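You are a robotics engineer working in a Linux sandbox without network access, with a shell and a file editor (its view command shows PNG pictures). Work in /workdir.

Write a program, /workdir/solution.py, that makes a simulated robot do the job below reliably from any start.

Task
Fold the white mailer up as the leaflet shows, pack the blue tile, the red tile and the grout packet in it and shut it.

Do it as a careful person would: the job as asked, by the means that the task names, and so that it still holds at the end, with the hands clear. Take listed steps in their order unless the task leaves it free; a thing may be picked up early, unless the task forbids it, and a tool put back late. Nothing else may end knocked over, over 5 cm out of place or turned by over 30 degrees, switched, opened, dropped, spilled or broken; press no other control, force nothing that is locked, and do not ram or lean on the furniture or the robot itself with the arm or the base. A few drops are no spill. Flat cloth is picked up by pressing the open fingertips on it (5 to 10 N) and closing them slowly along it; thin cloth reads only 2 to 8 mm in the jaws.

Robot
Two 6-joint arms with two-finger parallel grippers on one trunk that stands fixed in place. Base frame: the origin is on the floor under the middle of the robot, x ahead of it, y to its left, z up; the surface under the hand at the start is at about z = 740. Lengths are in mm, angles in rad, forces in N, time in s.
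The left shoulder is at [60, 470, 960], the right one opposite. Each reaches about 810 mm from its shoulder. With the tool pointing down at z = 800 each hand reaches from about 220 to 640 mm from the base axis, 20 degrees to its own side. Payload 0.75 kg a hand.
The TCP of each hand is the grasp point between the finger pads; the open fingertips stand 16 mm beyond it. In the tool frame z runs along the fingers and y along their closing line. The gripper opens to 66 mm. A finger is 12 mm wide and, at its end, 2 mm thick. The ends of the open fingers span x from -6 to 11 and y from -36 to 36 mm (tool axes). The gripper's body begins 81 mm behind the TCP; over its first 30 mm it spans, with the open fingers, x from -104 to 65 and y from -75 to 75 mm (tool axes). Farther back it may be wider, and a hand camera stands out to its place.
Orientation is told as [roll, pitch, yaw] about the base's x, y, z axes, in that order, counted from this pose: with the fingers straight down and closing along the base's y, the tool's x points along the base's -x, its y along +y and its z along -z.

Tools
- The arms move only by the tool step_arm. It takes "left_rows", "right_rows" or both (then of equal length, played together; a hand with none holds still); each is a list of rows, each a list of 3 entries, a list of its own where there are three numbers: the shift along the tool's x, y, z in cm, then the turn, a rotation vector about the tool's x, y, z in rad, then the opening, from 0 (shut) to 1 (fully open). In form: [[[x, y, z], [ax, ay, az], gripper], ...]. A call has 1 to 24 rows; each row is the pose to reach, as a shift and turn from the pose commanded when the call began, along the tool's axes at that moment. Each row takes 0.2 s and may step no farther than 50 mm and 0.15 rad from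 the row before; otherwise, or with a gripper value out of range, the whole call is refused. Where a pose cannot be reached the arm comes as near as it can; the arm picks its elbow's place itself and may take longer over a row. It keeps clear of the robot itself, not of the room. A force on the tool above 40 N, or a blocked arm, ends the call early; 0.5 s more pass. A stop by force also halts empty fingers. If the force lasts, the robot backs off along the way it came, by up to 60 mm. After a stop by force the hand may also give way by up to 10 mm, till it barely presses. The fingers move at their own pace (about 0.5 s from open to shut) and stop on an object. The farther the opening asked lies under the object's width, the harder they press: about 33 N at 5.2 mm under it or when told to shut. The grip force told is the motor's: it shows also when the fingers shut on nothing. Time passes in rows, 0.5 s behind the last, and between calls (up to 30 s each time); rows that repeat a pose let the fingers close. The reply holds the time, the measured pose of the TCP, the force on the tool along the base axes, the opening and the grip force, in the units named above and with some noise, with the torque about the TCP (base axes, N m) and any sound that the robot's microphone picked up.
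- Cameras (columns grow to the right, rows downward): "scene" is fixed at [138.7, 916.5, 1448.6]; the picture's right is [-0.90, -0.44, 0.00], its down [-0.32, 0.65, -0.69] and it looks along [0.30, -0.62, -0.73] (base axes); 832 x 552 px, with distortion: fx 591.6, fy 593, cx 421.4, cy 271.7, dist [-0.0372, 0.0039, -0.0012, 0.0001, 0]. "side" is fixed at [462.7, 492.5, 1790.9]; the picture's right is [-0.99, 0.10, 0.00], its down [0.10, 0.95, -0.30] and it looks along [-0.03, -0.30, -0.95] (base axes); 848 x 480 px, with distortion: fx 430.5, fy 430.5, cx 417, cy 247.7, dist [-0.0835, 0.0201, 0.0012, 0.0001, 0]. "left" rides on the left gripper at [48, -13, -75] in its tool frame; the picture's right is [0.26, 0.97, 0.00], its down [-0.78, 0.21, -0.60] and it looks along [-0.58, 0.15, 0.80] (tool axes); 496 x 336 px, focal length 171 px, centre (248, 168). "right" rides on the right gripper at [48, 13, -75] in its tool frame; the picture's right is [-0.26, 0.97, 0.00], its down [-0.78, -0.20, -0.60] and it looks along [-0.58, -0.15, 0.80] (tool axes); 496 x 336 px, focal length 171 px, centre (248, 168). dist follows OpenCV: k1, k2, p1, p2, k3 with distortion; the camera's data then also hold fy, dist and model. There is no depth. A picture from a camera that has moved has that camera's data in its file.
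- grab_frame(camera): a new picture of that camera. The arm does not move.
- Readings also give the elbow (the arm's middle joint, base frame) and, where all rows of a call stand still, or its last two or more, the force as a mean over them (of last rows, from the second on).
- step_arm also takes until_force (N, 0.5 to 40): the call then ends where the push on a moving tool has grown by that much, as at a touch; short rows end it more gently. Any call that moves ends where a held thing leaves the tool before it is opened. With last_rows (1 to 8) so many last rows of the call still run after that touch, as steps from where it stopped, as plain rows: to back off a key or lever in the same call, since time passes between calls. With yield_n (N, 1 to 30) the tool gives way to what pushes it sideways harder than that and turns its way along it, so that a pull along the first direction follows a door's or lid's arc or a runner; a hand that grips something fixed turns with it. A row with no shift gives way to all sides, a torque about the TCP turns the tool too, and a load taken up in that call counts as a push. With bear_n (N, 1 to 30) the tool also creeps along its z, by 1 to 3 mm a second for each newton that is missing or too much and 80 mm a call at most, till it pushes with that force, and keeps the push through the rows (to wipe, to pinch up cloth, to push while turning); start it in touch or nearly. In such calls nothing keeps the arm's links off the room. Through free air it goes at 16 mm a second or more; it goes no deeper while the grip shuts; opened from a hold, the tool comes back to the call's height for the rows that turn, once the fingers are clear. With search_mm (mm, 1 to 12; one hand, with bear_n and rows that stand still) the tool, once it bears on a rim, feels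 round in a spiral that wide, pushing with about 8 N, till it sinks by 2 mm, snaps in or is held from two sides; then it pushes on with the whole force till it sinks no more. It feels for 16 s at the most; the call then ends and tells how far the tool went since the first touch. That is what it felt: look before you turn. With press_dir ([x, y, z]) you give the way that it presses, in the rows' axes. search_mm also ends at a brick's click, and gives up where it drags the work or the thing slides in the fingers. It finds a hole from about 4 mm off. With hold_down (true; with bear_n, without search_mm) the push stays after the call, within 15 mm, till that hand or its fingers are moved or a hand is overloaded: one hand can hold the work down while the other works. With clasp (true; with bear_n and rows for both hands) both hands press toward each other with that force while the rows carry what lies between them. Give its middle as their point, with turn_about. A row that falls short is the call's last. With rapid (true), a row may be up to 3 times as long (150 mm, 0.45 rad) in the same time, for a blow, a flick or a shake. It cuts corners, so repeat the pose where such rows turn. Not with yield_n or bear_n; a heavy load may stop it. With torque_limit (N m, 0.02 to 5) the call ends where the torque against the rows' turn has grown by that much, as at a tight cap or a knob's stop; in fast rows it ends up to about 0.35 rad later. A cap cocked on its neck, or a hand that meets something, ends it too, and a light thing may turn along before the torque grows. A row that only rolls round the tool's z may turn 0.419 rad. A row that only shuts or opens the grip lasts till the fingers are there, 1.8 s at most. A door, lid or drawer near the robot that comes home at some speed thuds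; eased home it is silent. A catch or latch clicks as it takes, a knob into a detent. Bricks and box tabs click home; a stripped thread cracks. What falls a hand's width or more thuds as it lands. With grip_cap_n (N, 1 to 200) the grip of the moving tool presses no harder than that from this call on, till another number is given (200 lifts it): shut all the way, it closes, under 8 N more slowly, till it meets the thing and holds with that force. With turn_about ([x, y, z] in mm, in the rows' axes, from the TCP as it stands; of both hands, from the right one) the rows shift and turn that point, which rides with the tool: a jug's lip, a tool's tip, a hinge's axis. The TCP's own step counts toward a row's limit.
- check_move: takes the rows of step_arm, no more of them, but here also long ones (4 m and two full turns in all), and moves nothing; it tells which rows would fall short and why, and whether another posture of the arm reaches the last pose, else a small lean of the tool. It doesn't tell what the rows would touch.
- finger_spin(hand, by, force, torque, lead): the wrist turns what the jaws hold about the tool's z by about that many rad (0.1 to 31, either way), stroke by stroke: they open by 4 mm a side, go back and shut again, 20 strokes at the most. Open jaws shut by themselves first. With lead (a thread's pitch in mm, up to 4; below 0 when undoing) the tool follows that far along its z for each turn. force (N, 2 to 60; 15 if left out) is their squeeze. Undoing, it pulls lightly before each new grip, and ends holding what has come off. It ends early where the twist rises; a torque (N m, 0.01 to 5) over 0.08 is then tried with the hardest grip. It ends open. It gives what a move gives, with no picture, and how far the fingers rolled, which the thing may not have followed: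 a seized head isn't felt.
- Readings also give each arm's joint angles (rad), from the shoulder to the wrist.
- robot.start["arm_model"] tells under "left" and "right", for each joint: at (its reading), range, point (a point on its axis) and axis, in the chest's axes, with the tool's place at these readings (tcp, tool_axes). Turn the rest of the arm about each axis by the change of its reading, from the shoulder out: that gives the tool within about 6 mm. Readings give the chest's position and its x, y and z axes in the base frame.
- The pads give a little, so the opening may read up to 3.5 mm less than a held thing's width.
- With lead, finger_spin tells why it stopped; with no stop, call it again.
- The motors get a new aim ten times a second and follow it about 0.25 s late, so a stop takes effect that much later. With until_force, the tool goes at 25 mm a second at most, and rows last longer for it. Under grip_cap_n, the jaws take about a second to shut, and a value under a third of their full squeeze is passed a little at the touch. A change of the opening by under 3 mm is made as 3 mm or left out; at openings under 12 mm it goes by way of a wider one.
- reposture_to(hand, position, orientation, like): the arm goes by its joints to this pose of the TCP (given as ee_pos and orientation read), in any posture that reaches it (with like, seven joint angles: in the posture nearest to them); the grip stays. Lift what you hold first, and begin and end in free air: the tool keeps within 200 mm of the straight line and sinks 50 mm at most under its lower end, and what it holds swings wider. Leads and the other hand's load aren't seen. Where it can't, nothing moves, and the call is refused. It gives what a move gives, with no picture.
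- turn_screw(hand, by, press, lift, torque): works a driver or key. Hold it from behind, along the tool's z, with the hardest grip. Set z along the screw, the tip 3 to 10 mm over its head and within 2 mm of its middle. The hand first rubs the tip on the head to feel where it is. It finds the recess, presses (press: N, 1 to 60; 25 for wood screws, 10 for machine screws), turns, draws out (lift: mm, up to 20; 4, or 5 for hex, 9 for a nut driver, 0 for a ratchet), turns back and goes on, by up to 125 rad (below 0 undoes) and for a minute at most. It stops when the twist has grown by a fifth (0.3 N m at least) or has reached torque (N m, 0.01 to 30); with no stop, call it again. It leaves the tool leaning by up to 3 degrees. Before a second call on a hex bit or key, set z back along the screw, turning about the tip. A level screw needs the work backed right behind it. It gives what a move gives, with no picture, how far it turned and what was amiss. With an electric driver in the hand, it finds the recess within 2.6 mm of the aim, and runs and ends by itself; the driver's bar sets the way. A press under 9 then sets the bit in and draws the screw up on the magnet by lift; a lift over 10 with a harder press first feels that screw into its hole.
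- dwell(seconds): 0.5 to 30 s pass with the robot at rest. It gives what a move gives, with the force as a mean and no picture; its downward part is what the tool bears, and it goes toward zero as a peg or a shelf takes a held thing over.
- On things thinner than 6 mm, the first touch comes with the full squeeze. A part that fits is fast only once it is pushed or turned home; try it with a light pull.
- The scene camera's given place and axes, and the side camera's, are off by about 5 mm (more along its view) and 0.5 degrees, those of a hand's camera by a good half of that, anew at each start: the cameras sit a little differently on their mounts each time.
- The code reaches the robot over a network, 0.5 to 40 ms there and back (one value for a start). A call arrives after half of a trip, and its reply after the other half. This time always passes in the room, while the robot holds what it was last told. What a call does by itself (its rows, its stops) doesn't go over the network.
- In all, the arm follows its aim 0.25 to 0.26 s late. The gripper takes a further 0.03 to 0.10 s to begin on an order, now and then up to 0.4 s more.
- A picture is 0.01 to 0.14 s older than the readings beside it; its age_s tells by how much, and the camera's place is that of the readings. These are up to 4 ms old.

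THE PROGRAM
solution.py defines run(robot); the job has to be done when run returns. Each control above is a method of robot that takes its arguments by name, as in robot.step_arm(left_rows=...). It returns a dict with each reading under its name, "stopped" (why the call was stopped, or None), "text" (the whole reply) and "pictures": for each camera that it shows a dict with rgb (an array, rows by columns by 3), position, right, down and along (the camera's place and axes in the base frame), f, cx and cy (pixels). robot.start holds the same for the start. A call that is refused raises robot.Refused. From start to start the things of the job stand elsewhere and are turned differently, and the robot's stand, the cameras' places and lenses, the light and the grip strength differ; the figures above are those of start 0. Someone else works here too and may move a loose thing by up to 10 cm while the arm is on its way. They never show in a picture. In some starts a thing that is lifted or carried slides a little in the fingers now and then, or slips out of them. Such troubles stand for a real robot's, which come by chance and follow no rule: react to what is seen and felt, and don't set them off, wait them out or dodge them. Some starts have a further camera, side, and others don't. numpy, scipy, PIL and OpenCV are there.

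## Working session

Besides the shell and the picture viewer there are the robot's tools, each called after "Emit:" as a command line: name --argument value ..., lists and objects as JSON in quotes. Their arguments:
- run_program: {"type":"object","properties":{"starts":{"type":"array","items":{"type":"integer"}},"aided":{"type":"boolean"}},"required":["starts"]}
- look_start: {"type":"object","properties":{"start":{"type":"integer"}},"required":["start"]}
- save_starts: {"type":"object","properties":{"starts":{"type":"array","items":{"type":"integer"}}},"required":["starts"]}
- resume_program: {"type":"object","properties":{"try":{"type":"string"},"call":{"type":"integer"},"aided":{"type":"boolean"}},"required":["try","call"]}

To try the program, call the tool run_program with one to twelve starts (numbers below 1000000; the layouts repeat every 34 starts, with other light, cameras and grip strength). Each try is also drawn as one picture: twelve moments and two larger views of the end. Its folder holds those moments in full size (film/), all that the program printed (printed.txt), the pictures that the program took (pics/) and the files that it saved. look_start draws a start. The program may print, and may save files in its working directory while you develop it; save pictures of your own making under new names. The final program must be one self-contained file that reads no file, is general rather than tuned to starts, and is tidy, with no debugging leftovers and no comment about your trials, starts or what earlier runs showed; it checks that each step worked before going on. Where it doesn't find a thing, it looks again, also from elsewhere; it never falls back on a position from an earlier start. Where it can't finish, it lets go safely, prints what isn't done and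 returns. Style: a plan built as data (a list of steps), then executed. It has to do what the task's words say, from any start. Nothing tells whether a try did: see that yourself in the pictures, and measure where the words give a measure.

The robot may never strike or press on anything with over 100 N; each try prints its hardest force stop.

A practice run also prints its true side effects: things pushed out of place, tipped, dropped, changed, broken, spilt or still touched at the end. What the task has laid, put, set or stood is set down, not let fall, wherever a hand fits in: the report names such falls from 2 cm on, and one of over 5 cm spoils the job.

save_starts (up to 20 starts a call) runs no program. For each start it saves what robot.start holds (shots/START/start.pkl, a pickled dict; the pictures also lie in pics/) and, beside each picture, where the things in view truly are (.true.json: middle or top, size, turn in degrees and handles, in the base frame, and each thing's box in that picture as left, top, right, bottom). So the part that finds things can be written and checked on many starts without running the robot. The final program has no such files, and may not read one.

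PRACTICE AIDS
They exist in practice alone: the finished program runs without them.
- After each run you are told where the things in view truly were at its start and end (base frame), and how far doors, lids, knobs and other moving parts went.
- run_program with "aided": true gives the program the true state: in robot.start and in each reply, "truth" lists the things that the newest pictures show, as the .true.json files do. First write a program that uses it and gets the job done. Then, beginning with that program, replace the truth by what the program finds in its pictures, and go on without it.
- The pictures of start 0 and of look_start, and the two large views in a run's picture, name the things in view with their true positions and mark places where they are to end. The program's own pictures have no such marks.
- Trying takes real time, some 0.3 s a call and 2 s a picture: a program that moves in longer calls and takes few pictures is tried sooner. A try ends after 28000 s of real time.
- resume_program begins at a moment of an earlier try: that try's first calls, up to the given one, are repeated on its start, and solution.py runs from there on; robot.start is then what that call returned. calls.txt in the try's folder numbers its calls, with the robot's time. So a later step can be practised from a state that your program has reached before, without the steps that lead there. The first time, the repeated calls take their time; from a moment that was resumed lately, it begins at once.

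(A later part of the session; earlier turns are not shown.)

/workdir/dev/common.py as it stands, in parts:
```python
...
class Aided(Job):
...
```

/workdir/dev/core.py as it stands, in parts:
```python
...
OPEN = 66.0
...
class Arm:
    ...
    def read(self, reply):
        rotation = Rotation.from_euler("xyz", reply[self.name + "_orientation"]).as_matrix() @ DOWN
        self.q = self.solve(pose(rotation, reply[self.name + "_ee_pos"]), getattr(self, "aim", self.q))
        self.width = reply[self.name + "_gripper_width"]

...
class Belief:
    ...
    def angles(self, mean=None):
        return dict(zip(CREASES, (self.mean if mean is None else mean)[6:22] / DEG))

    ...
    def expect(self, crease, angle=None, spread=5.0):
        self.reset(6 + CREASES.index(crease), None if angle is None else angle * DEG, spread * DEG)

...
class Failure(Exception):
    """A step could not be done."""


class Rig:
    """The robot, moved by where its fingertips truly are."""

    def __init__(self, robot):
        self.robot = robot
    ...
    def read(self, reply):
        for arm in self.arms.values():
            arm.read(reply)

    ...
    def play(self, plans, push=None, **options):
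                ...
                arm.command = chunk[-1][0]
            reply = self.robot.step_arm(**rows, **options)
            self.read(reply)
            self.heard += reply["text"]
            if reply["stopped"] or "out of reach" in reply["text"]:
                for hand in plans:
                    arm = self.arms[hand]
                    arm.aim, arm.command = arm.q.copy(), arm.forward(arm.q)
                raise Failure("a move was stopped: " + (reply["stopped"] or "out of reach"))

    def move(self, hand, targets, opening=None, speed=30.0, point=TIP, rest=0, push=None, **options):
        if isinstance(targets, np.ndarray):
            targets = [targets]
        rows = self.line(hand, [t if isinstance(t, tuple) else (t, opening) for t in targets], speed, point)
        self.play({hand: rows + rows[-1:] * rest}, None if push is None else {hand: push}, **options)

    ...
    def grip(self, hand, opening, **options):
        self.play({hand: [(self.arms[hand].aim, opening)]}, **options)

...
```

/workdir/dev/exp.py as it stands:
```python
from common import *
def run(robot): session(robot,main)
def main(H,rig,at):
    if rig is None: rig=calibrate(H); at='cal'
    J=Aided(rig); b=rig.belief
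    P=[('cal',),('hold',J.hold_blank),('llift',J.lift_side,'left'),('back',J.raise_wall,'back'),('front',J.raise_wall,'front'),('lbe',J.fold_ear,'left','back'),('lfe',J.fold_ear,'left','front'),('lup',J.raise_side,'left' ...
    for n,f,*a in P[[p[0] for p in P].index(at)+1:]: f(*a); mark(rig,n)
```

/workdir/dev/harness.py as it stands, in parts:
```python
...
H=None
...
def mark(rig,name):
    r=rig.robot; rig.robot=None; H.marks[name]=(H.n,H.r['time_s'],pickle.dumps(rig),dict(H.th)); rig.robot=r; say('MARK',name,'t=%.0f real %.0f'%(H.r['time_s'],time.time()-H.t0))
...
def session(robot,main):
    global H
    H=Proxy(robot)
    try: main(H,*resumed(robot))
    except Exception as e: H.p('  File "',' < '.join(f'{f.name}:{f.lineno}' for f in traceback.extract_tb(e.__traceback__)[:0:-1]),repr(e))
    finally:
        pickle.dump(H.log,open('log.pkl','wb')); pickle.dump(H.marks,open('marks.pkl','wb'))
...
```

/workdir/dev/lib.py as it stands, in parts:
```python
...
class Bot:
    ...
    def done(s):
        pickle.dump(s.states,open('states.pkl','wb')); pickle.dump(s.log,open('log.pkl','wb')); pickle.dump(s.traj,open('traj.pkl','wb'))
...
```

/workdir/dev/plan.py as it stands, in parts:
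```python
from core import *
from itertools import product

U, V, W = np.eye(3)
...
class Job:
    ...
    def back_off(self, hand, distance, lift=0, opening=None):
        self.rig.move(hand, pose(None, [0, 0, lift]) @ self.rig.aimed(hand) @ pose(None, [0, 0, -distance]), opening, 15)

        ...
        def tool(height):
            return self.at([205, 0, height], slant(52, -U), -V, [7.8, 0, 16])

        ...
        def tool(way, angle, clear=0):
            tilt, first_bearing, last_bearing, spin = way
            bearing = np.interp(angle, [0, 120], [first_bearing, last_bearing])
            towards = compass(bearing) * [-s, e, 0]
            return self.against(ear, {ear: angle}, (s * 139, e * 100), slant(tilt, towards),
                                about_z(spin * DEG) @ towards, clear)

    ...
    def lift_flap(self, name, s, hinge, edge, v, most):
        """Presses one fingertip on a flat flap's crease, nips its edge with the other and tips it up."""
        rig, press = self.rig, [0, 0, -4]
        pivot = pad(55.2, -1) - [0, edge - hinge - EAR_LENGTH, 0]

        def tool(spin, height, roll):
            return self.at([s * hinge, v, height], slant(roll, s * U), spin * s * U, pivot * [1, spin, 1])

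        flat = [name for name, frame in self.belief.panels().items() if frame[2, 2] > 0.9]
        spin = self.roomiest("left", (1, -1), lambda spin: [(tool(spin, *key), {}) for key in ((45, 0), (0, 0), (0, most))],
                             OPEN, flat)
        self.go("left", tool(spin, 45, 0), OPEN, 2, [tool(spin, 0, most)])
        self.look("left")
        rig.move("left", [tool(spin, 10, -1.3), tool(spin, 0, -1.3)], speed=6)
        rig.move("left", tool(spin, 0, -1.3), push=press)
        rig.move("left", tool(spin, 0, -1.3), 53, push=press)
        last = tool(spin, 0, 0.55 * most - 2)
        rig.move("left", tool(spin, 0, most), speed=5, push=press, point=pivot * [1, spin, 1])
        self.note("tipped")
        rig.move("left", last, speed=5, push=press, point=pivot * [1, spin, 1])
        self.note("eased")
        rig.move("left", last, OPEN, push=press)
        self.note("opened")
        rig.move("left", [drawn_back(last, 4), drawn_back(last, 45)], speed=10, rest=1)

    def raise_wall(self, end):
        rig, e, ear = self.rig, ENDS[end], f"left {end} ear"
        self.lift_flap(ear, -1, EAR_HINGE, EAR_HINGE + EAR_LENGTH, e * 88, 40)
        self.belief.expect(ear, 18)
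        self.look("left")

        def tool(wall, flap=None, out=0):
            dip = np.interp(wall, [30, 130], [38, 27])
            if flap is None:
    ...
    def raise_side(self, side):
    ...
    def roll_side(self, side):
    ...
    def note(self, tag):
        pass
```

```bash
cd /workdir; sed -n 326,542p dev/core.py
```

```text
                                                     (3.5, -119)])),
        "back": ("floor", (0, 61), (1, 0), whole([(93.4, 61), (93.4, 129)])),
        "lid": ("back", (0, 129), (1, 0), whole([(87.5, 129), (87.5, 248.2)])),
        "tuck": ("lid", (0, 248.2), (1, 0), whole([(83.7, 248.2), (83.7, 289), (80.8, 300), (72.5, 308.8),
                                                   (61, 312)]))}
    outer = [(95.75, -61.7), (163.8, -61.7), (163.8, 61.7), (95.75, 61.7)]
    rim = [(163.8, -59.3), (168.7, -59.2), (168.7, 59.2), (163.8, 59.3)]
    inner = [(168.7, -59.2), (235, -55.8), (235, -44.5), (236.6, -43), (236.6, -22), (235, -20.5)]
    inner += mirrored(inner, 1, -1)[::-1]
    wing = [(87.5, 131.5), (96, 131.8), (107, 135.5), (116, 141.5), (126, 150.5), (138, 166.5), (147.6, 182),
            (147.6, 223), (87.5, 244.3)]
    ear = [(93.4, 63), (147, 63.3), (150.6, 68), (150.6, 111.7), (125, 125.3), (93.4, 127.5)]
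    for side, s in SIDES.items():
        for name, parent, outline in (("outer", "floor", outer), ("rim", side + " outer", rim),
                                      ("inner", side + " rim", inner), ("wing", "lid", wing),
                                      ("front ear", "front", mirrored(ear, 1, -1)), ("back ear", "back", ear)):
            panels[f"{side} {name}"] = (parent, (s * outline[0][0], 0), (0, -s), mirrored(outline, s))
    return panels


PANELS = cut_blank()
NAMES = list(PANELS)
CREASES = NAMES[1:]


def lineage(name):
    return [] if name == "floor" else [name] + lineage(PANELS[name][0])


CARRIED_BY = np.array([[crease in lineage(name) for crease in CREASES] for name in NAMES])


def draw_blank():
    chart = np.zeros((1000, 1000), np.uint8)
    for index, name in enumerate(NAMES):
        cv2.fillPoly(chart, [np.round(np.add(PANELS[name][3], [250, 150]) * 32).astype(np.int32)], index + 1, shift=4)
    return chart.astype(np.int8) - 1


CHART = draw_blank()


def panel_at(points):
    """Which panel lies at these points of the flat blank (-1 for none)."""
    cells = np.clip(np.round((points + [250, 150]) * 2), 0, 999).astype(int)
    return CHART[cells[..., 1], cells[..., 0]]


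CUT, FOLD, SLOT, SLOT_END = range(4)


def mark_blank():
    """Points along the blank's edges: their panel, place, tangent, outward direction and sort."""
    marks = []
    for index, name in enumerate(NAMES):
        outline = np.array(PANELS[name][3], float)
        sense = np.sign(cv2.contourArea(outline.astype(np.float32), True))
        for a, b in zip(outline, np.roll(outline, -1, 0)):
            count = int(np.linalg.norm(b - a) / 4.95)
            tangent = unit(b - a)
            outward = sense * tangent[::-1] * [1, -1]
            for k in range(count):
                point = a + (k + 0.5) / count * (b - a)
                beyond = panel_at(point + 2.2 * outward)
                neighbour = NAMES[beyond] if beyond >= 0 else ""
                if not neighbour or PANELS[neighbour][0] != name:
                    marks.append((index, *point, 0, *tangent, 0, *outward, 0,
                                  FOLD if neighbour == PANELS[name][0] else CUT))
    for u in (-91.2, 91.2):
        for s in (-1, 1):
            marks += [(0, u, s * v, 0, 0, 1, 0, 1, 0, 0, SLOT) for v in (23, 28, 33, 38, 42)]
            marks += [(0, u, s * v, 0, 1, 0, 0, 0, s * k, 0, SLOT_END) for v, k in ((19.7, 1), (45, -1))]
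    marks = np.array(marks)
    return marks[:, 0].astype(int), marks[:, 1:4], marks[:, 4:7], marks[:, 7:10], marks[:, 10].astype(int)


MARK_PANEL, MARK_POINT, MARK_TANGENT, MARK_OUTWARD, MARK_SORT = mark_blank()


def unfold(base, angles):
    """Each panel's frame (which carries the flat blank's coordinates) for crease angles in degrees."""
    frames = {"floor": base @ pose(None, [0, 0, CARD / 2])}
    for name in CREASES:
        parent, pivot, axis, _ = PANELS[name]
        angle = angles.get(name, 0) * DEG
        frames[name] = frames[parent] @ nudge([0, 0, 0, axis[0] * angle, axis[1] * angle, 0], [*pivot, 0])
    return frames


def dot_blank():
    """Points spread over the flat blank, and their panels."""
    grid = np.mgrid[-240:241:15, -135:316:15].reshape(2, -1).T
    grid = grid[panel_at(grid) >= 0]
    return np.r_[MARK_POINT[::2, :2], grid], np.r_[MARK_PANEL[::2], panel_at(grid)]


DOT_POINT, DOT_PANEL = dot_blank()


def card_cloud(panels, without=()):
    """Points spread over the mailer, but for some of its panels."""
    keep = ~np.isin(DOT_PANEL, [NAMES.index(name) for name in without])
    frames = np.array([panels[name] for name in NAMES])[DOT_PANEL[keep]]
    return np.einsum("nij,nj->ni", frames[:, :3, :2], DOT_POINT[keep]) + frames[:, :3, 3]


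def cast(frames, eye, targets):
    """Where the rays from the eye meet each panel, as a share of the way to their targets."""
    origin = np.einsum("pji,pj->pi", frames[:, :3, :3], eye - frames[:, :3, 3])[:, None]
    rays = (targets - eye) @ frames[:, :3, :3]
    share = -origin[..., 2] / np.where(np.abs(rays[..., 2]) < 1e-9, 1e-9, rays[..., 2])
    hit = panel_at(origin[..., :2] + share[..., None] * rays[..., :2]) == np.arange(len(frames))[:, None]
    return np.where(hit & (share > 0), share, np.inf)


def visible_marks(view, camera, panels):
    """The marks that a view shows: index, place, pixel, normal in the picture, kind of edge and weight."""
    picture, eye = view.picture, camera[:3, 3]
    frames = np.array([panels[name] for name in NAMES])
    axes = frames[MARK_PANEL, :3, :3]
    points, tangents, outward = (np.einsum("nij,nj->ni", axes, v) for v in (MARK_POINT, MARK_TANGENT, MARK_OUTWARD))
    points = points + frames[MARK_PANEL, :3, 3]
    distance = np.linalg.norm(points - eye, axis=1)
    rays = (points - eye) / distance[:, None]
    points -= CARD / 2 * axes[:, :, 2] * np.sign(dot(axes[:, :, 2], rays))[:, None]
    aside = np.cross(tangents, rays)
    pixels = project(picture, camera, points)
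    index = np.nonzero((rays @ camera[:3, 2] > 0.35) & in_frame(picture, pixels) & (dot(aside, aside) > 0.06))[0]
    index = index[~view.hidden[pixels[index, 1].round().astype(int), pixels[index, 0].round().astype(int)]]
    points, pixels, distance, sort = points[index], pixels[index], distance[index], MARK_SORT[index]
    aside = unit(aside[index]) * np.where(dot(aside, outward)[index] < 0, -1, 1)[:, None]
    keep = np.ones(len(index), bool)
    for k in (-1, 0, 1):
        shares = cast(frames, eye, points + k * aside * np.maximum(2.5 * distance / picture["f"], 2.5)[:, None])
        shares[MARK_PANEL[index], np.arange(len(index))] = np.inf
        behind = (shares.min(0) - 1) * distance
        keep &= behind > (-9 if k else -2.5)
    backdrop = np.abs(dot(frames[shares.argmin(0), :3, 2], axes[index, :, 2]))
    flatness = np.array([0] + [panels[name][:3, 2] @ panels[PANELS[name][0]][:3, 2] for name in CREASES])
    on_card = (sort == CUT) & np.isfinite(behind)
    keep &= ~(on_card & (behind < 12) & (backdrop > 0.9)) & ~((sort == FOLD) & (flatness[MARK_PANEL[index]] > 0.85))
    kinds = np.where(sort == SLOT, GROOVE, np.where(on_card | (sort == FOLD), STEP, FALLING))
    along = project(picture, camera, points + tangents[index]) - pixels
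    normals = unit(along)[:, ::-1] * [1, -1]
    normals *= np.sign(dot(project(picture, camera, points + aside) - pixels, normals))[:, None]
    weights = np.minimum(1.25 * np.linalg.norm(along, axis=1), 1)
    return tuple(a[keep] for a in (index, points, pixels, normals, kinds, weights))


class View:
    """A picture, with the joint angles of the arm that took it and what the robot hides in it."""

    def __init__(self, name, picture, q, hidden):
        self.name, self.picture, self.q, self.hidden = name, picture, q, hidden
        self.grey = cv2.GaussianBlur(picture["rgb"][:, :, 1:].mean(2).astype(np.float32), (0, 0), 0.6)


class Belief:
    """A Gaussian estimate of the mailer's place and creases, and of the arms' and cameras' errors."""

    PARTS = {"left": slice(22, 46), "right": slice(46, 70), "scene": slice(70, 76), "side": slice(76, 82)}

    def __init__(self, arms):
        self.arms = arms
        self.mean = np.zeros(82)
        self.mean[2] = TABLE
        fixed_camera = np.r_[[6] * 3, [0.6 * DEG] * 3]
        self.cov = np.diag(np.r_[[0.02] * 3, [1e-4] * 19, ARM_SPREAD, ARM_SPREAD, fixed_camera, fixed_camera] ** 2)
        self.seen = self.matched = np.zeros(len(NAMES))

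    def base(self, mean=None):
        x = self.mean if mean is None else mean
        return pose(turn([x[3], x[4], 0]) @ about_z(x[5]), x[:3])

    def angles(self, mean=None):
        return dict(zip(CREASES, (self.mean if mean is None else mean)[6:22] / DEG))

    def panels(self, mean=None):
        return unfold(self.base(mean), self.angles(mean))

    def errors(self, hand):
        return self.mean[self.PARTS[hand]]

    def reset(self, index, value, spread):
        if value is not None:
            self.mean[index] = value
        self.cov[index, :] = self.cov[:, index] = 0
        self.cov[index, index] = spread ** 2

    def expect(self, crease, angle=None, spread=5.0):
        self.reset(6 + CREASES.index(crease), None if angle is None else angle * DEG, spread * DEG)

    def spread(self, crease):
        return np.sqrt(np.diag(self.cov)[6 + CREASES.index(crease)]) / DEG

    def shake(self, shift, degrees):
        """Allows for the mailer having slid over the table."""
        self.cov[[0, 1, 5], [0, 1, 5]] += np.array([shift, shift, degrees * DEG]) ** 2

    def camera(self, view, mean=None, wobble=np.zeros(6)):
        """A view's true camera pose, and the point that its errors turn about."""
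        errors = (self.mean if mean is None else mean)[self.PARTS[view.name]]
        if view.q is None:
            centre = view.picture["position"]
            return nudge(errors + wobble, centre) @ camera_pose(view.picture), centre
        arm = self.arms[view.name]
        tool = arm.true_pose(view.q, errors)
        return nudge(wobble, place(tool, TIP)) @ tool @ arm.mount, place(tool, TIP)

    def fit(self, views, reaches=(10, 7, 5, 3.5, 2.5, 2.5), learn=False, guess=None, wobble=1.0):
        """Updates the estimate from the mailer's edges in some views; with learn, the errors too."""
        free = np.r_[np.arange(82 if learn else 22), 82 + np.arange(6 * len(views))]
        prior = np.r_[self.mean, np.zeros(6 * len(views))]
        cov = np.diag(np.r_[np.zeros(82), np.tile([0.4] * 3 + [0.15 * DEG] * 3, len(views)) * wobble] ** 2)
        cov[:82, :82] = self.cov
        information = np.linalg.inv(cov[np.ix_(free, free)])
        x = prior.copy()
```

Emit:
resume_program --try "013_start5" --call 36 --aided true

```text
start 5: the program ran to its end; ended at 125 s after 22 calls; force stops 0; side effects: sample box left back ear is still touched; sample box right inner is still touched; picture: runs/019_start5/film.png
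truly, at the start (base frame, mm): white mailer middle [388.0, 224.0, 741.0], turned -92.0 degrees; blue tile middle [483.0, -228.0, 757.0], turned -29.0 degrees; white mailer inside top [392.0, 223.0, 742.0], turned -92.0 degrees; red tile middle [528.0, -156.0, 757.0], turned -29.0 degrees; grout packet middle [572.0, -84.0, 758.0], turned -34.0 degrees; sample board middle [528.0, -156.0, 744.0], turned -31.0 degrees; white mailer right inner wall middle [380.0, 22.0, 741.0], turned to 0.0 degrees (shut 90.0, open 0.0); white mailer right front ear middle [290.0, 106.0, 741.0], turned to -0.0 degrees (shut 90.0, open 0.0); white mailer front wall middle [293.0, 227.0, 741.0], turned to 0.0 degrees (shut 90.0, open 0.0); white mailer right outer wall middle [383.0, 94.0, 741.0], turned to 0.0 degrees (shut 90.0, open 0.0); white mailer right wall top middle [381.0, 57.0, 741.0], turned to 0.0 degrees (shut 90.0, open 0.0); white mailer right back ear middle [477.0, 99.0, 741.0], turned to 0.0 degrees (shut 90.0, open 0.0); white mailer back wall middle [483.0, 220.0, 741.0], turned to -0.0 degrees (shut 90.0, open 0.0); white mailer left front ear middle [299.0, 348.0, 741.0], turned to -0.0 degrees (shut 90.0, open 0.0); white mailer left outer wall middle [392.0, 353.0, 741.0], turned to -0.0 degrees (shut 90.0, open 0.0); white mailer left wall top middle [394.0, 390.0, 741.0], turned to 0.0 degrees (shut 90.0, open 0.0)
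truly, at the end (base frame, mm): white mailer middle [388.0, 222.0, 741.0], turned -92.0 degrees; blue tile middle [483.0, -228.0, 757.0], turned -29.0 degrees; white mailer inside top [392.0, 222.0, 742.0], turned -92.0 degrees; red tile middle [528.0, -156.0, 757.0], turned -29.0 degrees; grout packet middle [572.0, -84.0, 758.0], turned -34.0 degrees; white mailer right inner wall middle [380.0, 20.0, 741.0], turned to 0.3 degrees (shut 90.0, open 0.0); white mailer left back ear middle [486.0, 339.0, 748.0], turned to 14.0 degrees (shut 90.0, open 0.0); white mailer right wall top middle [381.0, 56.0, 741.0], turned to -0.3 degrees (shut 90.0, open 0.0); white mailer right outer wall middle [383.0, 92.0, 741.0], turned to -0.0 degrees (shut 90.0, open 0.0); white mailer left outer wall middle [393.0, 352.0, 741.0], turned to 0.1 degrees (shut 90.0, open 0.0); white mailer left wall top middle [394.0, 389.0, 741.0], turned to -1.4 degrees (shut 90.0, open 0.0); white mailer left lid wing middle [582.0, 328.0, 741.0], turned to 0.1 degrees (shut 90.0, open 0.0); white mailer back wall middle [483.0, 219.0, 741.0], turned to -0.0 degrees (shut 90.0, open 0.0); white mailer right back ear middle [477.0, 98.0, 741.0], turned to 0.0 degrees (shut 90.0, open 0.0); white mailer left inner wall middle [395.0, 424.0, 744.0], turned to 7.1 degrees (shut 90.0, open 0.0); white mailer right front ear middle [290.0, 105.0, 741.0], turned to 0.0 degrees (shut 90.0, open 0.0)
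truly, parts that move: white mailer right inner wall turns from 90 (shut) to 0 (open) degrees: 0 at the start, 0 to 0.3 on the way, 0.3 at the end; white mailer right front ear turns from 90 (shut) to 0 (open) degrees: -0 at the start, -0 to -0 on the way, 0 at the end; white mailer front wall turns from 90 (shut) to 0 (open) degrees: 0 at the start, 0 to 0 on the way, 0 at the end; white mailer right outer wall turns from 90 (shut) to 0 (open) degrees: 0 at the start, 0 to 0 on the way, -0 at the end; white mailer right wall top turns from 90 (shut) to 0 (open) degrees: 0 at the start, -0.3 to 0 on the way, -0.3 at the end; white mailer right back ear turns from 90 (shut) to 0 (open) degrees: 0 at the start, 0 to 0 on the way, 0 at the end; white mailer back wall turns from 90 (shut) to 0 (open) degrees: -0 at the start, -0 to -0 on the way, -0 at the end; white mailer left front ear turns from 90 (shut) to 0 (open) degrees: -0 at the start, -0 to -0 on the way, 0 at the end
```

```bash
cd /workdir; ./last 4 .6
```

```text
10:15
36 resumed 013_start5 cal 0.2
40 MARK hold t=89 real 6
40 chose 19 1
42 look (103/103) | T 388 224 741 -92 t0 
46 tipped at [-194.7    0.3   22.3] miss [-0.4 -0.3  3.2] g 53.0 | T 388 223 741 -92 t0 lr=-2 li=6
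47 eased at [-200.1   -0.1   13.3] miss [-2.6  0.1  0.6] g 53.0 | T 388 223 741 -92 t0 lr=-2 li=6
48 opened at [-204.3    0.3   14.9] miss [ 1.6 -0.3 -1. ] g 65.1 | T 388 223 741 -92 t0 lr=-4 li=4
50 look (108/111) | T 388 223 741 -92 t0 lr=-1 li=7
50 MARK llift t=107 real 37
50 chose 13 -1
53 look (115/118) | T 388 223 741 -92 t0 lr=-1 li=7
57 tipped at [-115.1   88.2   19.9] miss [ 0.6 -0.2 -2.2] g 53.8 | T 388 222 741 -92 t0 lr=-1 li=7 lbe=41
  > 58 stopped in row 4 (left hand): the held thing left the tool; the commanded pose is now the measured one
  File " play:724 < move:730 < lift_flap:160 < raise_wall:168 < main:7 Failure('a move was stopped: stopped in row 4 (left hand): the held thing left the tool; the commanded pose is now the measured one')
```

```bash
cd /workdir/dev; python3 - <<'E'
s=open('core.py').read()
s=s.replace('''    """A step could not be done."""

''','''    """A step could not be done."""


class Slip(Failure):
    """What a hand held has left its fingers."""

''')
s=s.replace('''                raise Failure("a move was stopped: " + (reply["stopped"] or "out of reach"))''','''                reason = reply["stopped"] or "out of reach"
                raise (Slip if "left the tool" in reason else Failure)(reason)''')
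s=s.replace("from itertools import product\n","from contextlib import suppress\nfrom itertools import product\n")
open('core.py','w').write(s)
s=open('plan.py').read()
a=s.index("        last = tool(spin, 0, 0.55 * most - 2)"); b=s.index("    def raise_wall")
s=s[:a]+'''        with suppress(Slip):
            rig.move("left", [tool(spin, 0, most), tool(spin, 0, most - 12)], speed=5, push=press, point=pivot * [1, spin, 1])
        self.note("tipped")
        rig.grip("left", OPEN)
        self.back_off("left", 45)

'''+s[b:]
open('plan.py','w').write(s)
E
python3 dry.py 5 13 cal | tail -5
```

```text
  ! go:100 left gap 3 body 35 jump 0.10 [-0.8 -0.1  2.   0.4 -1.4 -1. ] [0.3 0.5 2.5 2.3 1.5 1.3]
  ! raise_wall:179 left gap 0 body 10 jump 0.03 [ 0.2  0.5  2.5  2.  -1.   1.3] [ 0.3  0.5  2.5  2.1 -0.9  1.4]
  ! raise_wall:180 left gap 0 body 12 jump 0.01 [ 0.2  0.5  2.5  2.  -0.9  1.4] [ 0.2  0.5  2.5  2.  -0.9  1.4]
  ! raise_wall:182 left gap 1 body 21 jump 0.12 [ 0.2  0.4  2.3  2.  -1.1 -0.3] [ 0.2  0.5  2.5  2.  -0.9  1.4]
dry ok t=255
```

Emit:
resume_program --try "013_start5" --call 36 --aided true

```text
start 5: the program ran to its end; ended at 253 s after 82 calls; force stops 0; side effects: sample box right inner is still touched; picture: runs/020_start5/film.png
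truly, at the start (base frame, mm): white mailer middle [388.0, 224.0, 741.0], turned -92.0 degrees; blue tile middle [483.0, -228.0, 757.0], turned -29.0 degrees; white mailer inside top [392.0, 223.0, 742.0], turned -92.0 degrees; red tile middle [528.0, -156.0, 757.0], turned -29.0 degrees; grout packet middle [572.0, -84.0, 758.0], turned -34.0 degrees; sample board middle [528.0, -156.0, 744.0], turned -31.0 degrees; white mailer right inner wall middle [380.0, 22.0, 741.0], turned to 0.0 degrees (shut 90.0, open 0.0); white mailer right front ear middle [290.0, 106.0, 741.0], turned to -0.0 degrees (shut 90.0, open 0.0); white mailer front wall middle [293.0, 227.0, 741.0], turned to 0.0 degrees (shut 90.0, open 0.0); white mailer right outer wall middle [383.0, 94.0, 741.0], turned to 0.0 degrees (shut 90.0, open 0.0); white mailer right wall top middle [381.0, 57.0, 741.0], turned to 0.0 degrees (shut 90.0, open 0.0); white mailer right back ear middle [477.0, 99.0, 741.0], turned to 0.0 degrees (shut 90.0, open 0.0); white mailer back wall middle [483.0, 220.0, 741.0], turned to -0.0 degrees (shut 90.0, open 0.0); white mailer left front ear middle [299.0, 348.0, 741.0], turned to -0.0 degrees (shut 90.0, open 0.0); white mailer left outer wall middle [392.0, 353.0, 741.0], turned to -0.0 degrees (shut 90.0, open 0.0); white mailer left wall top middle [394.0, 390.0, 741.0], turned to 0.0 degrees (shut 90.0, open 0.0)
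truly, at the end (base frame, mm): white mailer middle [390.0, 216.0, 741.0], turned -93.0 degrees; blue tile middle [483.0, -228.0, 757.0], turned -29.0 degrees; white mailer inside top [394.0, 216.0, 742.0], turned -93.0 degrees; red tile middle [528.0, -156.0, 757.0], turned -29.0 degrees; grout packet middle [572.0, -84.0, 758.0], turned -34.0 degrees; white mailer right inner wall middle [381.0, 14.0, 741.0], turned to 0.3 degrees (shut 90.0, open 0.0); white mailer right wall top middle [382.0, 50.0, 741.0], turned to -0.3 degrees (shut 90.0, open 0.0); white mailer right outer wall middle [384.0, 86.0, 741.0], turned to -0.0 degrees (shut 90.0, open 0.0); white mailer right back ear middle [466.0, 91.0, 766.0], turned to -1.0 degrees (shut 90.0, open 0.0); white mailer right front ear middle [308.0, 99.0, 770.0], turned to -1.1 degrees (shut 90.0, open 0.0); white mailer left inner wall middle [400.0, 415.0, 764.0], turned to -0.8 degrees (shut 90.0, open 0.0); white mailer left wall top middle [398.0, 380.0, 756.0], turned to 1.6 degrees (shut 90.0, open 0.0); white mailer left front ear middle [343.0, 319.0, 782.0], turned to 74.9 degrees (shut 90.0, open 0.0); white mailer left outer wall middle [396.0, 345.0, 748.0], turned to 12.1 degrees (shut 90.0, open 0.0); white mailer left back ear middle [457.0, 317.0, 782.0], turned to 66.4 degrees (shut 90.0, open 0.0); white mailer right lid wing middle [527.0, 96.0, 842.0], turned to 0.0 degrees (shut 90.0, open 0.0)
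truly, parts that move: white mailer right inner wall turns from 90 (shut) to 0 (open) degrees: 0 at the start, 0 to 3.5 on the way, 0.3 at the end; white mailer right front ear turns from 90 (shut) to 0 (open) degrees: -0 at the start, -3.7 to 1.4 on the way, -1.1 at the end; white mailer front wall turns from 90 (shut) to 0 (open) degrees: 0 at the start, 0 to 144.6 on the way, 62.8 at the end; white mailer right outer wall turns from 90 (shut) to 0 (open) degrees: 0 at the start, -8.7 to 1.2 on the way, -0 at the end; white mailer right wall top turns from 90 (shut) to 0 (open) degrees: 0 at the start, -0.4 to 2.8 on the way, -0.3 at the end; white mailer right back ear turns from 90 (shut) to 0 (open) degrees: 0 at the start, -2.7 to 1.3 on the way, -1 at the end; white mailer back wall turns from 90 (shut) to 0 (open) degrees: -0 at the start, -0 to 88.7 on the way, 51.3 at the end; white mailer left front ear turns from 90 (shut) to 0 (open) degrees: -0 at the start, -23.6 to 142.8 on the way, 74.9 at the end
```

```bash
cd /workdir; N=70 ./last 5 .6
```

```text
10:22
36 resumed 013_start5 cal 0.2
40 MARK hold t=89 real 7
40 chose 19 1
42 look (103/103) | T 388 224 741 -92 t0 
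46 tipped at [-198.7   -0.4   16.9] miss [-1.1  0.4  2.5] g 53.0 | T 388 222 741 -92 t0 
49 look (115/115) | T 388 222 741 -92 t0 
49 MARK llift t=101 real 30
49 chose 13 -1
52 look (116/118) | T 388 222 741 -92 t0 
56 tipped at [-119.    88.1   15.7] miss [ 1.2 -0.1 -2.8] g 53.0 | T 388 221 741 -92 t0 lbe=29
59 look (129/129) | T 388 221 741 -92 t0 lbe=15
63 look (131/132) | T 388 221 741 -92 t0 lbe=15
65 gripped at [-124.4  102.1   24.6] miss [-1.9 -0.1 -1.6] g 0.8 | T 388 221 741 -92 t0 lbe=37
66 90 at [-132.6   61.    42.9] miss [-0.4 -0.  -1.1] g 0.8 | T 388 221 743 -92 t1 B=89 ro=1 rfe=1 rbe=1 lbe=1
67 150 at [-130.4   37.4   35.9] miss [ 0.8 -4.  -0.7] g 1.2 | T 387 221 745 -92 t2 ro=-9 rr=3 ri=4 rfe=1 rbe=-3 lo=2 lbe=-24
68 82 at [-132.6   62.4   43.9] miss [-0.3  0.9 -2. ] g 0.8 | T 387 221 743 -92 t1 B=82 ro=1 rfe=1 rbe=-1 lbe=5
71 look (94/225) | T 387 221 741 -92 t0 rfe=1 rbe=-1 lbe=2
71 MARK back t=146 real 115
71 chose 13 1
74 look (119/131) | T 387 221 741 -92 t0 rfe=1 rbe=-1 lfe=1 lbe=2
78 tipped at [-118.9  -88.4   15.6] miss [ 1.2  0.4 -2.7] g 53.8 | T 387 221 741 -92 t0 rfe=1 rbe=-1 lfe=30 lbe=2
81 look (128/160) | T 387 221 741 -92 t0 rfe=1 rbe=-1 lfe=15 lbe=2
84 look (120/124) | T 387 221 741 -92 t0 rfe=1 rbe=-1 lfe=15
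86 gripped at [-125.5 -102.8   24.7] miss [-0.8  0.8 -1.7] g 0.8 | T 388 221 741 -92 t0 rfe=1 rbe=-1 lfe=37
87 90 at [-133.8  -61.    42. ] miss [ 0.8 -0.  -0.2] g 0.8 | T 388 221 742 -92 t0 F=89 rfe=1 rbe=-1 lbe=2
88 150 at [-130.9  -36.3   36.4] miss [ 1.3  2.9 -1.2] g 1.2 | T 388 221 744 -92 t2 F=145 ro=-7 rr=2 ri=3 rfe=-4 rbe=-1 lo=2 lfe=-24 lbe=2
89 82 at [-133.   -63.2   43.9] miss [ 0.1 -0.1 -2. ] g 0.8 | T 388 221 742 -92 t1 F=81 ro=1 rfe=-1 rbe=-1 lfe=4 lbe=2
92 look (86/176) | T 388 221 741 -92 t0 rfe=-1 rbe=-1 lfe=2 lbe=2
92 MARK front t=192 real 193
92 chose 5 (42, 30, 60, 90)
94 look (61/171) | T 388 221 741 -92 t0 rfe=-1 rbe=-1 lfe=2 lbe=2
96 150 at [-57.   45.3  45.7] miss [ 1.2 -0.9 -1. ] g 0.0 | T 388 221 741 -92 t0 B=52 rfe=-1 rbe=-1 lfe=2 lbe=137
98 look (148/223) | T 388 221 741 -92 t0 rfe=-1 rbe=-1 lfe=2 lbe=66
98 MARK lbe t=206 real 219
98 chose 30 (12, 60, 30, 90)
101 look (133/156) | T 388 221 741 -92 t0 F=75 rfe=-1 rbe=-1 lfe=2 lbe=66
104 150 at [-58.2 -44.3  45. ] miss [0.9 0.9 0.9] g 0.0 | T 388 221 741 -92 t0 F=63 B=51 rfe=-1 rbe=-1 lfe=143 lbe=66
106 look (97/184) | T 388 221 741 -92 t0 F=63 rfe=-1 rbe=-1 lfe=75 lbe=66
106 MARK lfe t=225 real 248
106 chose 21 (-1, -35)
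110 look (108/196) | T 388 221 741 -92 t0 rfe=-1 rbe=-1 lfe=75 lbe=66
112 gripped at [-220.1  -35.    36.2] miss [12.4 -0.  -0.1] g 0.0 | T 388 218 741 -92 t0 rfe=-1 rbe=-1 lo=16 li=-2 lfe=75 lbe=66
114 up at [-70.5 -35.6 116.1] miss [ 0.1  0.6 -0.7] g 0.0 | T 390 216 741 -93 t0 F=63 B=51 rfe=-1 rbe=-1 lo=12 lr=2 lfe=75 lbe=66
118 look (200/288) | T 390 216 741 -93 t0 rfe=-1 rbe=-1 lo=12 lr=2 li=-1 lfe=75 lbe=66
118 MARK lup t=253 real 291
118 chose 0 None
  File " roomiest:82 < approach:90 < roll_side:245 < main:7 Failure('the left hand has no room to work')
```

```bash
cd /workdir; cat dev/sheet.py; ls runs/020_start5 runs/020_start5/film; cat runs/020_start5/calls.txt | sed -n 60,75p | cut -c1-200
```

```text
import sys,glob,pickle,cv2,numpy as np
# sheet.py [run] [cols] [scale] [idx list]
run=sys.argv[1] if len(sys.argv)>1 and sys.argv[1]!='-' else sorted(glob.glob('/workdir/runs/*'))[-1]
if run.isdigit(): run=glob.glob(f'/workdir/runs/{int(run):03d}_*')[0]
cols=int(sys.argv[2]) if len(sys.argv)>2 else 4; sc=float(sys.argv[3]) if len(sys.argv)>3 else .8
L=pickle.load(open(run+'/log.pkl','rb'))
if len(sys.argv)>4: L=[L[i] for i in eval(sys.argv[4]) if i<len(L)]
ims=[]
for e in L:
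    im=cv2.resize(e['pic']['rgb'][:,:,::-1],(int(496*sc),int(336*sc)),interpolation=cv2.INTER_AREA if sc<1 else cv2.INTER_CUBIC)
    cv2.putText(im,f"{e['n']} {e['tag']}",(4,16),0,.55,(0,255,255),2); ims.append(im)
ims+=[ims[0]*0]*(-len(ims)%cols)
cv2.imwrite('/workdir/view/sheet.png',np.vstack([np.hstack(ims[i:i+cols]) for i in range(0,len(ims),cols)]))
runs/020_start5:
calls.txt
film
film.png
log.pkl
log.txt
marks.pkl
pics
printed.txt
solution.py

runs/020_start5/film:
00_79s.png
01_93s.png
02_99s.png
03_112s.png
04_125s.png
05_141s.png
06_152s.png
07_171s.png
08_197s.png
09_225s.png
10_237s.png
11_253s.png
60 125.0 s step_arm
61 130.3 s step_arm
62 131.3 s step_arm
63 131.3 s grab_frame
64 132.9 s step_arm
65 134.6 s step_arm
66 138.4 s step_arm
67 141.1 s step_arm
68 144.3 s step_arm
69 145.2 s step_arm
70 146.3 s step_arm
71 146.3 s grab_frame
72 151.9 s step_arm
73 155.8 s step_arm
74 155.8 s grab_frame
75 158.0 s step_arm
```

View /workdir/runs/020_start5/film.png

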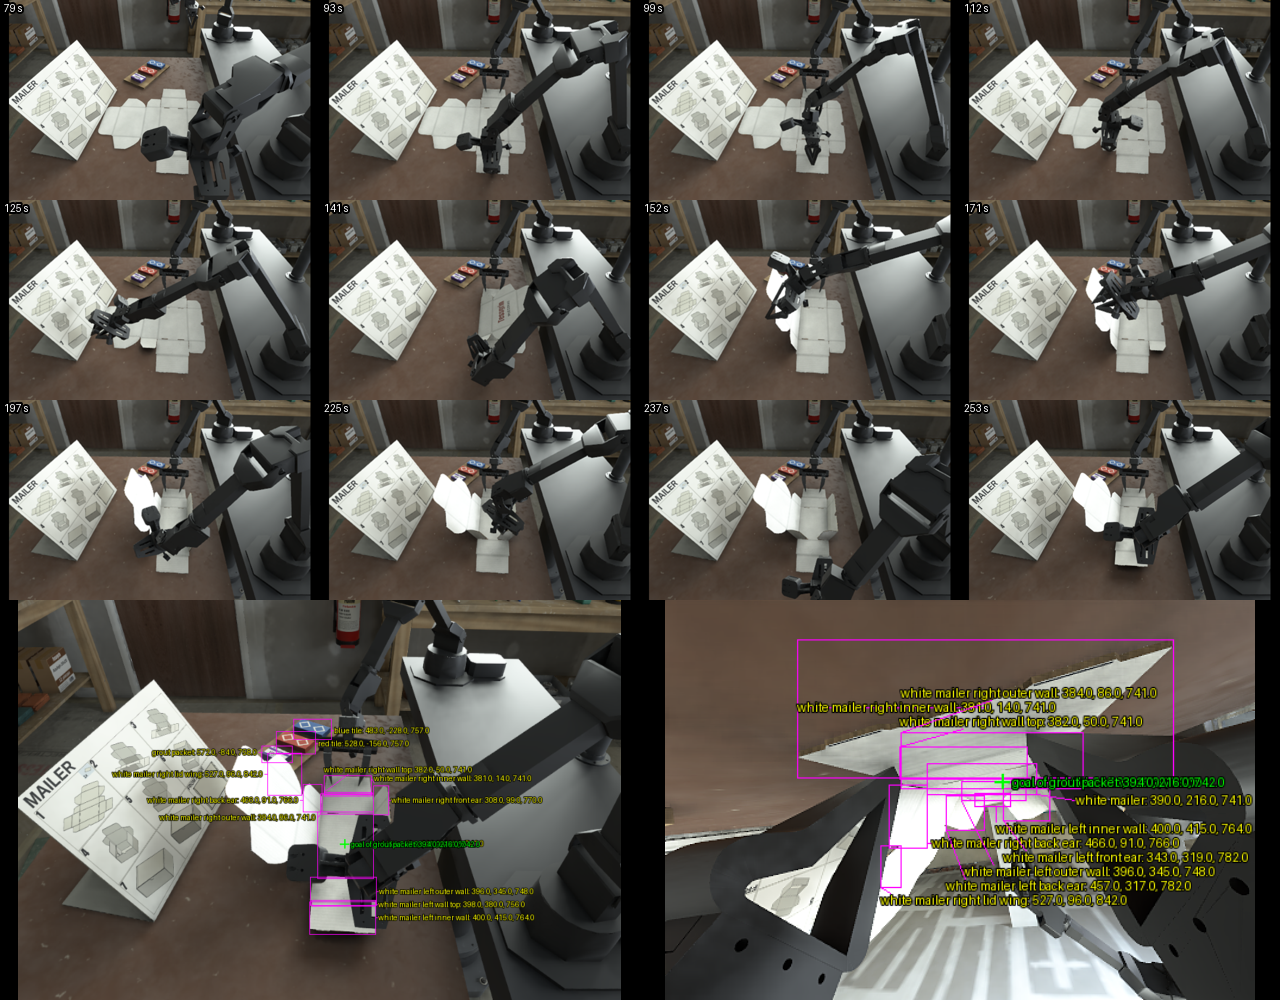

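```bash
cd /workdir/dev
cat > exp.py <<'E'
from common import *
def run(robot): session(robot,main)
def main(H,rig,at):
    J=Aided(rig); b=rig.belief
    for k,v in H.angles(False).items(): b.expect(k,v,.3)
    J.raise_side('left'); mark(rig,'lup2'); J.roll_side('left'); mark(rig,'lroll')
E
python3 dry.py 5 20 lup | tail -8; cat dry.py
```

```text
call 118
dry ok t=285
"""kinematic stand-in for the robot: catches reach and code errors"""
import sys,os,json; sys.path.insert(0,'/workdir/dev')
from harness import *
class Mock:
    class Refused(Exception): pass
    def __init__(s,n):
        s.start=pickle.load(open(f'/workdir/shots/{n}/start.pkl','rb')); th={}
        for f in glob.glob(f'/workdir/shots/{n}/pics/*.true.json'):
            for t in json.load(open(f))['things']: th[t['name']]=t
        s.start['truth']=list(th.values()); s.r=dict(s.start,text=''); s.C={}
    def put(s,h,M): s.C[h]=M; s.r[h+'_ee_pos']=list(M[:3,3]); s.r[h+'_orientation']=list(Rotation.from_matrix(M[:3,:3]@DOWN).as_euler('xyz'))
    def reposture_to(s,hand,position,orientation,**k): s.put(hand,pose(Rotation.from_euler('xyz',orientation).as_matrix()@DOWN,position)); return dict(s.r)
    def step_arm(s,**k):
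        for h in ('left','right'):
            if h+'_rows' in k:
                a=k[h+'_rows'][-1]; s.put(h,s.C[h]@pose(turn(a[1]),np.array(a[0])*10)); s.r[h+'_gripper_width']=a[2]*66; n=len(k[h+'_rows'])
        s.r['time_s']+=.5+.2*n; return dict(s.r)
    def dwell(s,seconds): return dict(s.r)
    def grab_frame(s,camera): p=s.start['pictures'][camera]; return dict(s.r,pictures={camera:dict(p,rgb=p['rgb']*0)})
def watch():
    play=Rig.play
    def checked(self,plans,*a,**k):
        import inspect
        for h,rows in plans.items():
            P=self.cloud(OTHER[h]); fr=[f for f in inspect.stack() if f.filename.endswith(('plan.py','exp.py'))][0]
            g=min(self.gap(h,q,o,P) for q,o in rows); arm=self.arms[h]
            low=min(place(arm.true_pose(q,self.belief.errors(h)),(BODY[:,None,0]+CUBE*BODY[:,None,1]).reshape(-1,3))[:,2].min() for q,o in rows)-TABLE
            Q=np.array([arm.aim]+[q for q,o in rows]); jump=np.abs(np.diff(Q,axis=0)).max()
            if g<5 or low<3 or jump>.4: print(f'  ! {fr.function}:{fr.lineno} {h} gap {g:.0f} body {low:.0f} jump {jump:.2f}',Q.min(0),Q.max(0))
        return play(self,plans,*a,**k)
    Rig.play=checked
    travel=Rig.travel
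    def told(self,hand,target,opening=None,points=np.zeros((0,3)),rest=0,then=()):
        then=list(then)
        try: return travel(self,hand,target,opening,points,rest,then)
        except Failure:
            arm=self.arms[hand]; o=arm.opening if opening is None else opening; Bi=inverse(self.belief.base())
            for tag,q in [('from',arm.aim)]+[('to',arm.joints_for(t,self.belief.errors(hand),np.array([0,0,1.5,0,1.5,0]))) for t in [target]+then[-1:]]:
                P=np.r_[points,self.cloud(OTHER[hand])]; g=[self.gap(hand,q,o,p[None]) for p in P[::2]]; p=P[::2][np.argmin(g)]; T=arm.true_pose(q,self.belief.errors(hand))
                print(tag,q,'tip',place(Bi@T,TIP),'gap %.0f none %.0f'%(min(g),self.gap(hand,q,o,P[:0])),'box',place(Bi,p),'tool',place(inverse(T),p))
            raise
    Rig.travel=told
if __name__=='__main__':
    watch()
    os.makedirs('/tmp/dry',exist_ok=True); os.chdir('/tmp/dry'); import exp
    m=Mock(int(sys.argv[1]))
    if len(sys.argv)>2:
        n,t,blob,th=load(int(sys.argv[2]),'marks')[sys.argv[3]]; rig=pickle.loads(blob); print('call',n)
        for h,a in rig.arms.items(): m.put(h,a.forward(a.q)); m.C[h]=a.command
        m.r['time_s']=t; m.r['truth']=list(th.values()); m.start=dict(m.r)
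    exp.run(m); L=open('log.txt').read(); print(L[L.find('File "')-2:] if 'File "' in L else 'dry ok t=%.0f'%m.r['time_s'])
```

Emit:
resume_program --try "020_start5" --call 118 --aided true

```text
start 5: the program ran to its end; ended at 290 s after 26 calls; force stops 0; side effects: sample box right inner is still touched; sample box left roll is still touched; picture: runs/021_start5/film.png
truly, at the start (base frame, mm): white mailer middle [388.0, 224.0, 741.0], turned -92.0 degrees; blue tile middle [483.0, -228.0, 757.0], turned -29.0 degrees; white mailer inside top [392.0, 223.0, 742.0], turned -92.0 degrees; red tile middle [528.0, -156.0, 757.0], turned -29.0 degrees; grout packet middle [572.0, -84.0, 758.0], turned -34.0 degrees; sample board middle [528.0, -156.0, 744.0], turned -31.0 degrees; white mailer right inner wall middle [380.0, 22.0, 741.0], turned to 0.0 degrees (shut 90.0, open 0.0); white mailer right front ear middle [290.0, 106.0, 741.0], turned to -0.0 degrees (shut 90.0, open 0.0); white mailer front wall middle [293.0, 227.0, 741.0], turned to 0.0 degrees (shut 90.0, open 0.0); white mailer right outer wall middle [383.0, 94.0, 741.0], turned to 0.0 degrees (shut 90.0, open 0.0); white mailer right wall top middle [381.0, 57.0, 741.0], turned to 0.0 degrees (shut 90.0, open 0.0); white mailer right back ear middle [477.0, 99.0, 741.0], turned to 0.0 degrees (shut 90.0, open 0.0); white mailer back wall middle [483.0, 220.0, 741.0], turned to -0.0 degrees (shut 90.0, open 0.0); white mailer left front ear middle [299.0, 348.0, 741.0], turned to -0.0 degrees (shut 90.0, open 0.0); white mailer left outer wall middle [392.0, 353.0, 741.0], turned to -0.0 degrees (shut 90.0, open 0.0); white mailer left wall top middle [394.0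, 390.0, 741.0], turned to 0.0 degrees (shut 90.0, open 0.0)
truly, at the end (base frame, mm): white mailer middle [391.0, 214.0, 766.0], turned -93.0 degrees; blue tile middle [483.0, -228.0, 757.0], turned -29.0 degrees; white mailer inside top [394.0, 213.0, 767.0], turned -93.0 degrees; red tile middle [528.0, -156.0, 757.0], turned -29.0 degrees; grout packet middle [572.0, -84.0, 758.0], turned -34.0 degrees; white mailer right inner wall middle [380.0, 14.0, 741.0], turned to 2.9 degrees (shut 90.0, open 0.0); white mailer left wall top middle [394.0, 287.0, 851.0], turned to 6.4 degrees (shut 90.0, open 0.0); white mailer left outer wall middle [395.0, 298.0, 817.0], turned to 95.8 degrees (shut 90.0, open 0.0); white mailer right wall top middle [382.0, 49.0, 741.0], turned to 2.9 degrees (shut 90.0, open 0.0); white mailer left inner wall middle [393.0, 269.0, 882.0], turned to 7.9 degrees (shut 90.0, open 0.0); white mailer left front ear middle [338.0, 295.0, 824.0], turned to 100.1 degrees (shut 90.0, open 0.0); white mailer left back ear middle [457.0, 290.0, 824.0], turned to 98.9 degrees (shut 90.0, open 0.0); white mailer right outer wall middle [384.0, 86.0, 745.0], turned to 4.9 degrees (shut 90.0, open 0.0); white mailer right back ear middle [467.0, 86.0, 767.0], turned to 0.2 degrees (shut 90.0, open 0.0); white mailer right front ear middle [305.0, 94.0, 770.0], turned to -0.6 degrees (shut 90.0, open 0.0); white mailer front wall middle [311.0, 212.0, 794.0], turned to 56.9 degrees (shut 90.0, open 0.0)
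truly, parts that move: white mailer right inner wall turns from 90 (shut) to 0 (open) degrees: 0 at the start, 0 to 3.5 on the way, 2.9 at the end; white mailer right front ear turns from 90 (shut) to 0 (open) degrees: -0 at the start, -3.7 to 1.4 on the way, -0.6 at the end; white mailer front wall turns from 90 (shut) to 0 (open) degrees: 0 at the start, 0 to 144.6 on the way, 56.9 at the end; white mailer right outer wall turns from 90 (shut) to 0 (open) degrees: 0 at the start, -8.7 to 4.9 on the way, 4.9 at the end; white mailer right wall top turns from 90 (shut) to 0 (open) degrees: 0 at the start, -0.4 to 3 on the way, 2.9 at the end; white mailer right back ear turns from 90 (shut) to 0 (open) degrees: 0 at the start, -2.7 to 1.3 on the way, 0.2 at the end; white mailer back wall turns from 90 (shut) to 0 (open) degrees: -0 at the start, -0 to 88.7 on the way, 48.5 at the end; white mailer left front ear turns from 90 (shut) to 0 (open) degrees: -0 at the start, -23.6 to 152 on the way, 100.1 at the end
```

```bash
cd /workdir; N=70 ./last 4 .7
```

```text
10:34
118 resumed 020_start5 lup 0.5
118 chose 46 (-1, 0)
120 look (239/246) | T 390 216 741 -93 t0 rfe=-1 rbe=-1 lo=12 lr=2 li=-1 lfe=75 lbe=66
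122 gripped at [-208.4   -0.7   36.8] miss [ 0.7  0.7 -0.7] g 0.8 | T 390 216 741 -93 t0 rfe=-1 rbe=-1 lo=3 lr=16 li=18 lfe=75 lbe=66
124 up at [-72.3   0.7 117.2] miss [ 2.  -0.7 -1.8] g 0.8 | T 390 216 741 -93 t0 F=63 rfe=-1 rbe=-1 lo=87 lr=16 li=17 lfe=88 lbe=89
128 look (227/273) | T 390 216 741 -93 t0 rfe=-1 rbe=-1 lo=40 lr=6 li=7 lfe=75 lbe=70
128 MARK lup2 t=271 real 34
128 chose 30 (-1, 0, 0)
130 look (87/91) | T 390 216 741 -93 t0 rfe=-1 rbe=-1 lo=40 lr=6 li=7 lfe=75 lbe=70
132 (90, 50) at [-93.4   0.3  78.1] miss [ 2.8 -0.3 -1.8] g 34.7 | T 390 216 741 -93 t0 rfe=-1 rbe=-1 lo=95 lr=10 li=11 lfe=101 lbe=99
134 (90, 90) at [-85.4   2.4  68.4] miss [ 0.9 -2.4 -2.5] g 32.0 | T 390 216 741 -93 t0 B=53 rfe=-1 rbe=-1 lo=106 lr=12 li=12 lfe=124 lbe=117
136 (90, 135) at [-84.6   1.5  45. ] miss [ 3.4 -1.5 -1.8] g 31.2 | T 390 216 741 -93 t0 B=52 rfe=-1 rbe=-1 lo=122 lr=7 li=8 lfe=146 lbe=137
138 (90, 168) at [-91.9   1.9  21.1] miss [ 4.  -1.9 -2.9] g 17.6 | T 390 216 741 -93 t0 B=50 rfe=-1 rbe=-1 lo=128 lr=7 li=8 lfe=152 lbe=145
140 squeezed at [-95.1   0.5  18.1] miss [ 1.8 -0.5 -1.3] g 0.0 | T 390 216 741 -93 t0 B=49 rfe=-1 rbe=-1 lo=113 lr=12 li=14 lfe=128 lbe=125
144 look (57/374) | T 391 214 766 -93 t11 F=57 ro=5 rr=3 ri=3 rfe=-1 lo=96 lr=6 li=8 lfe=100 lbe=99
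144 MARK lroll t=290 real 69
```

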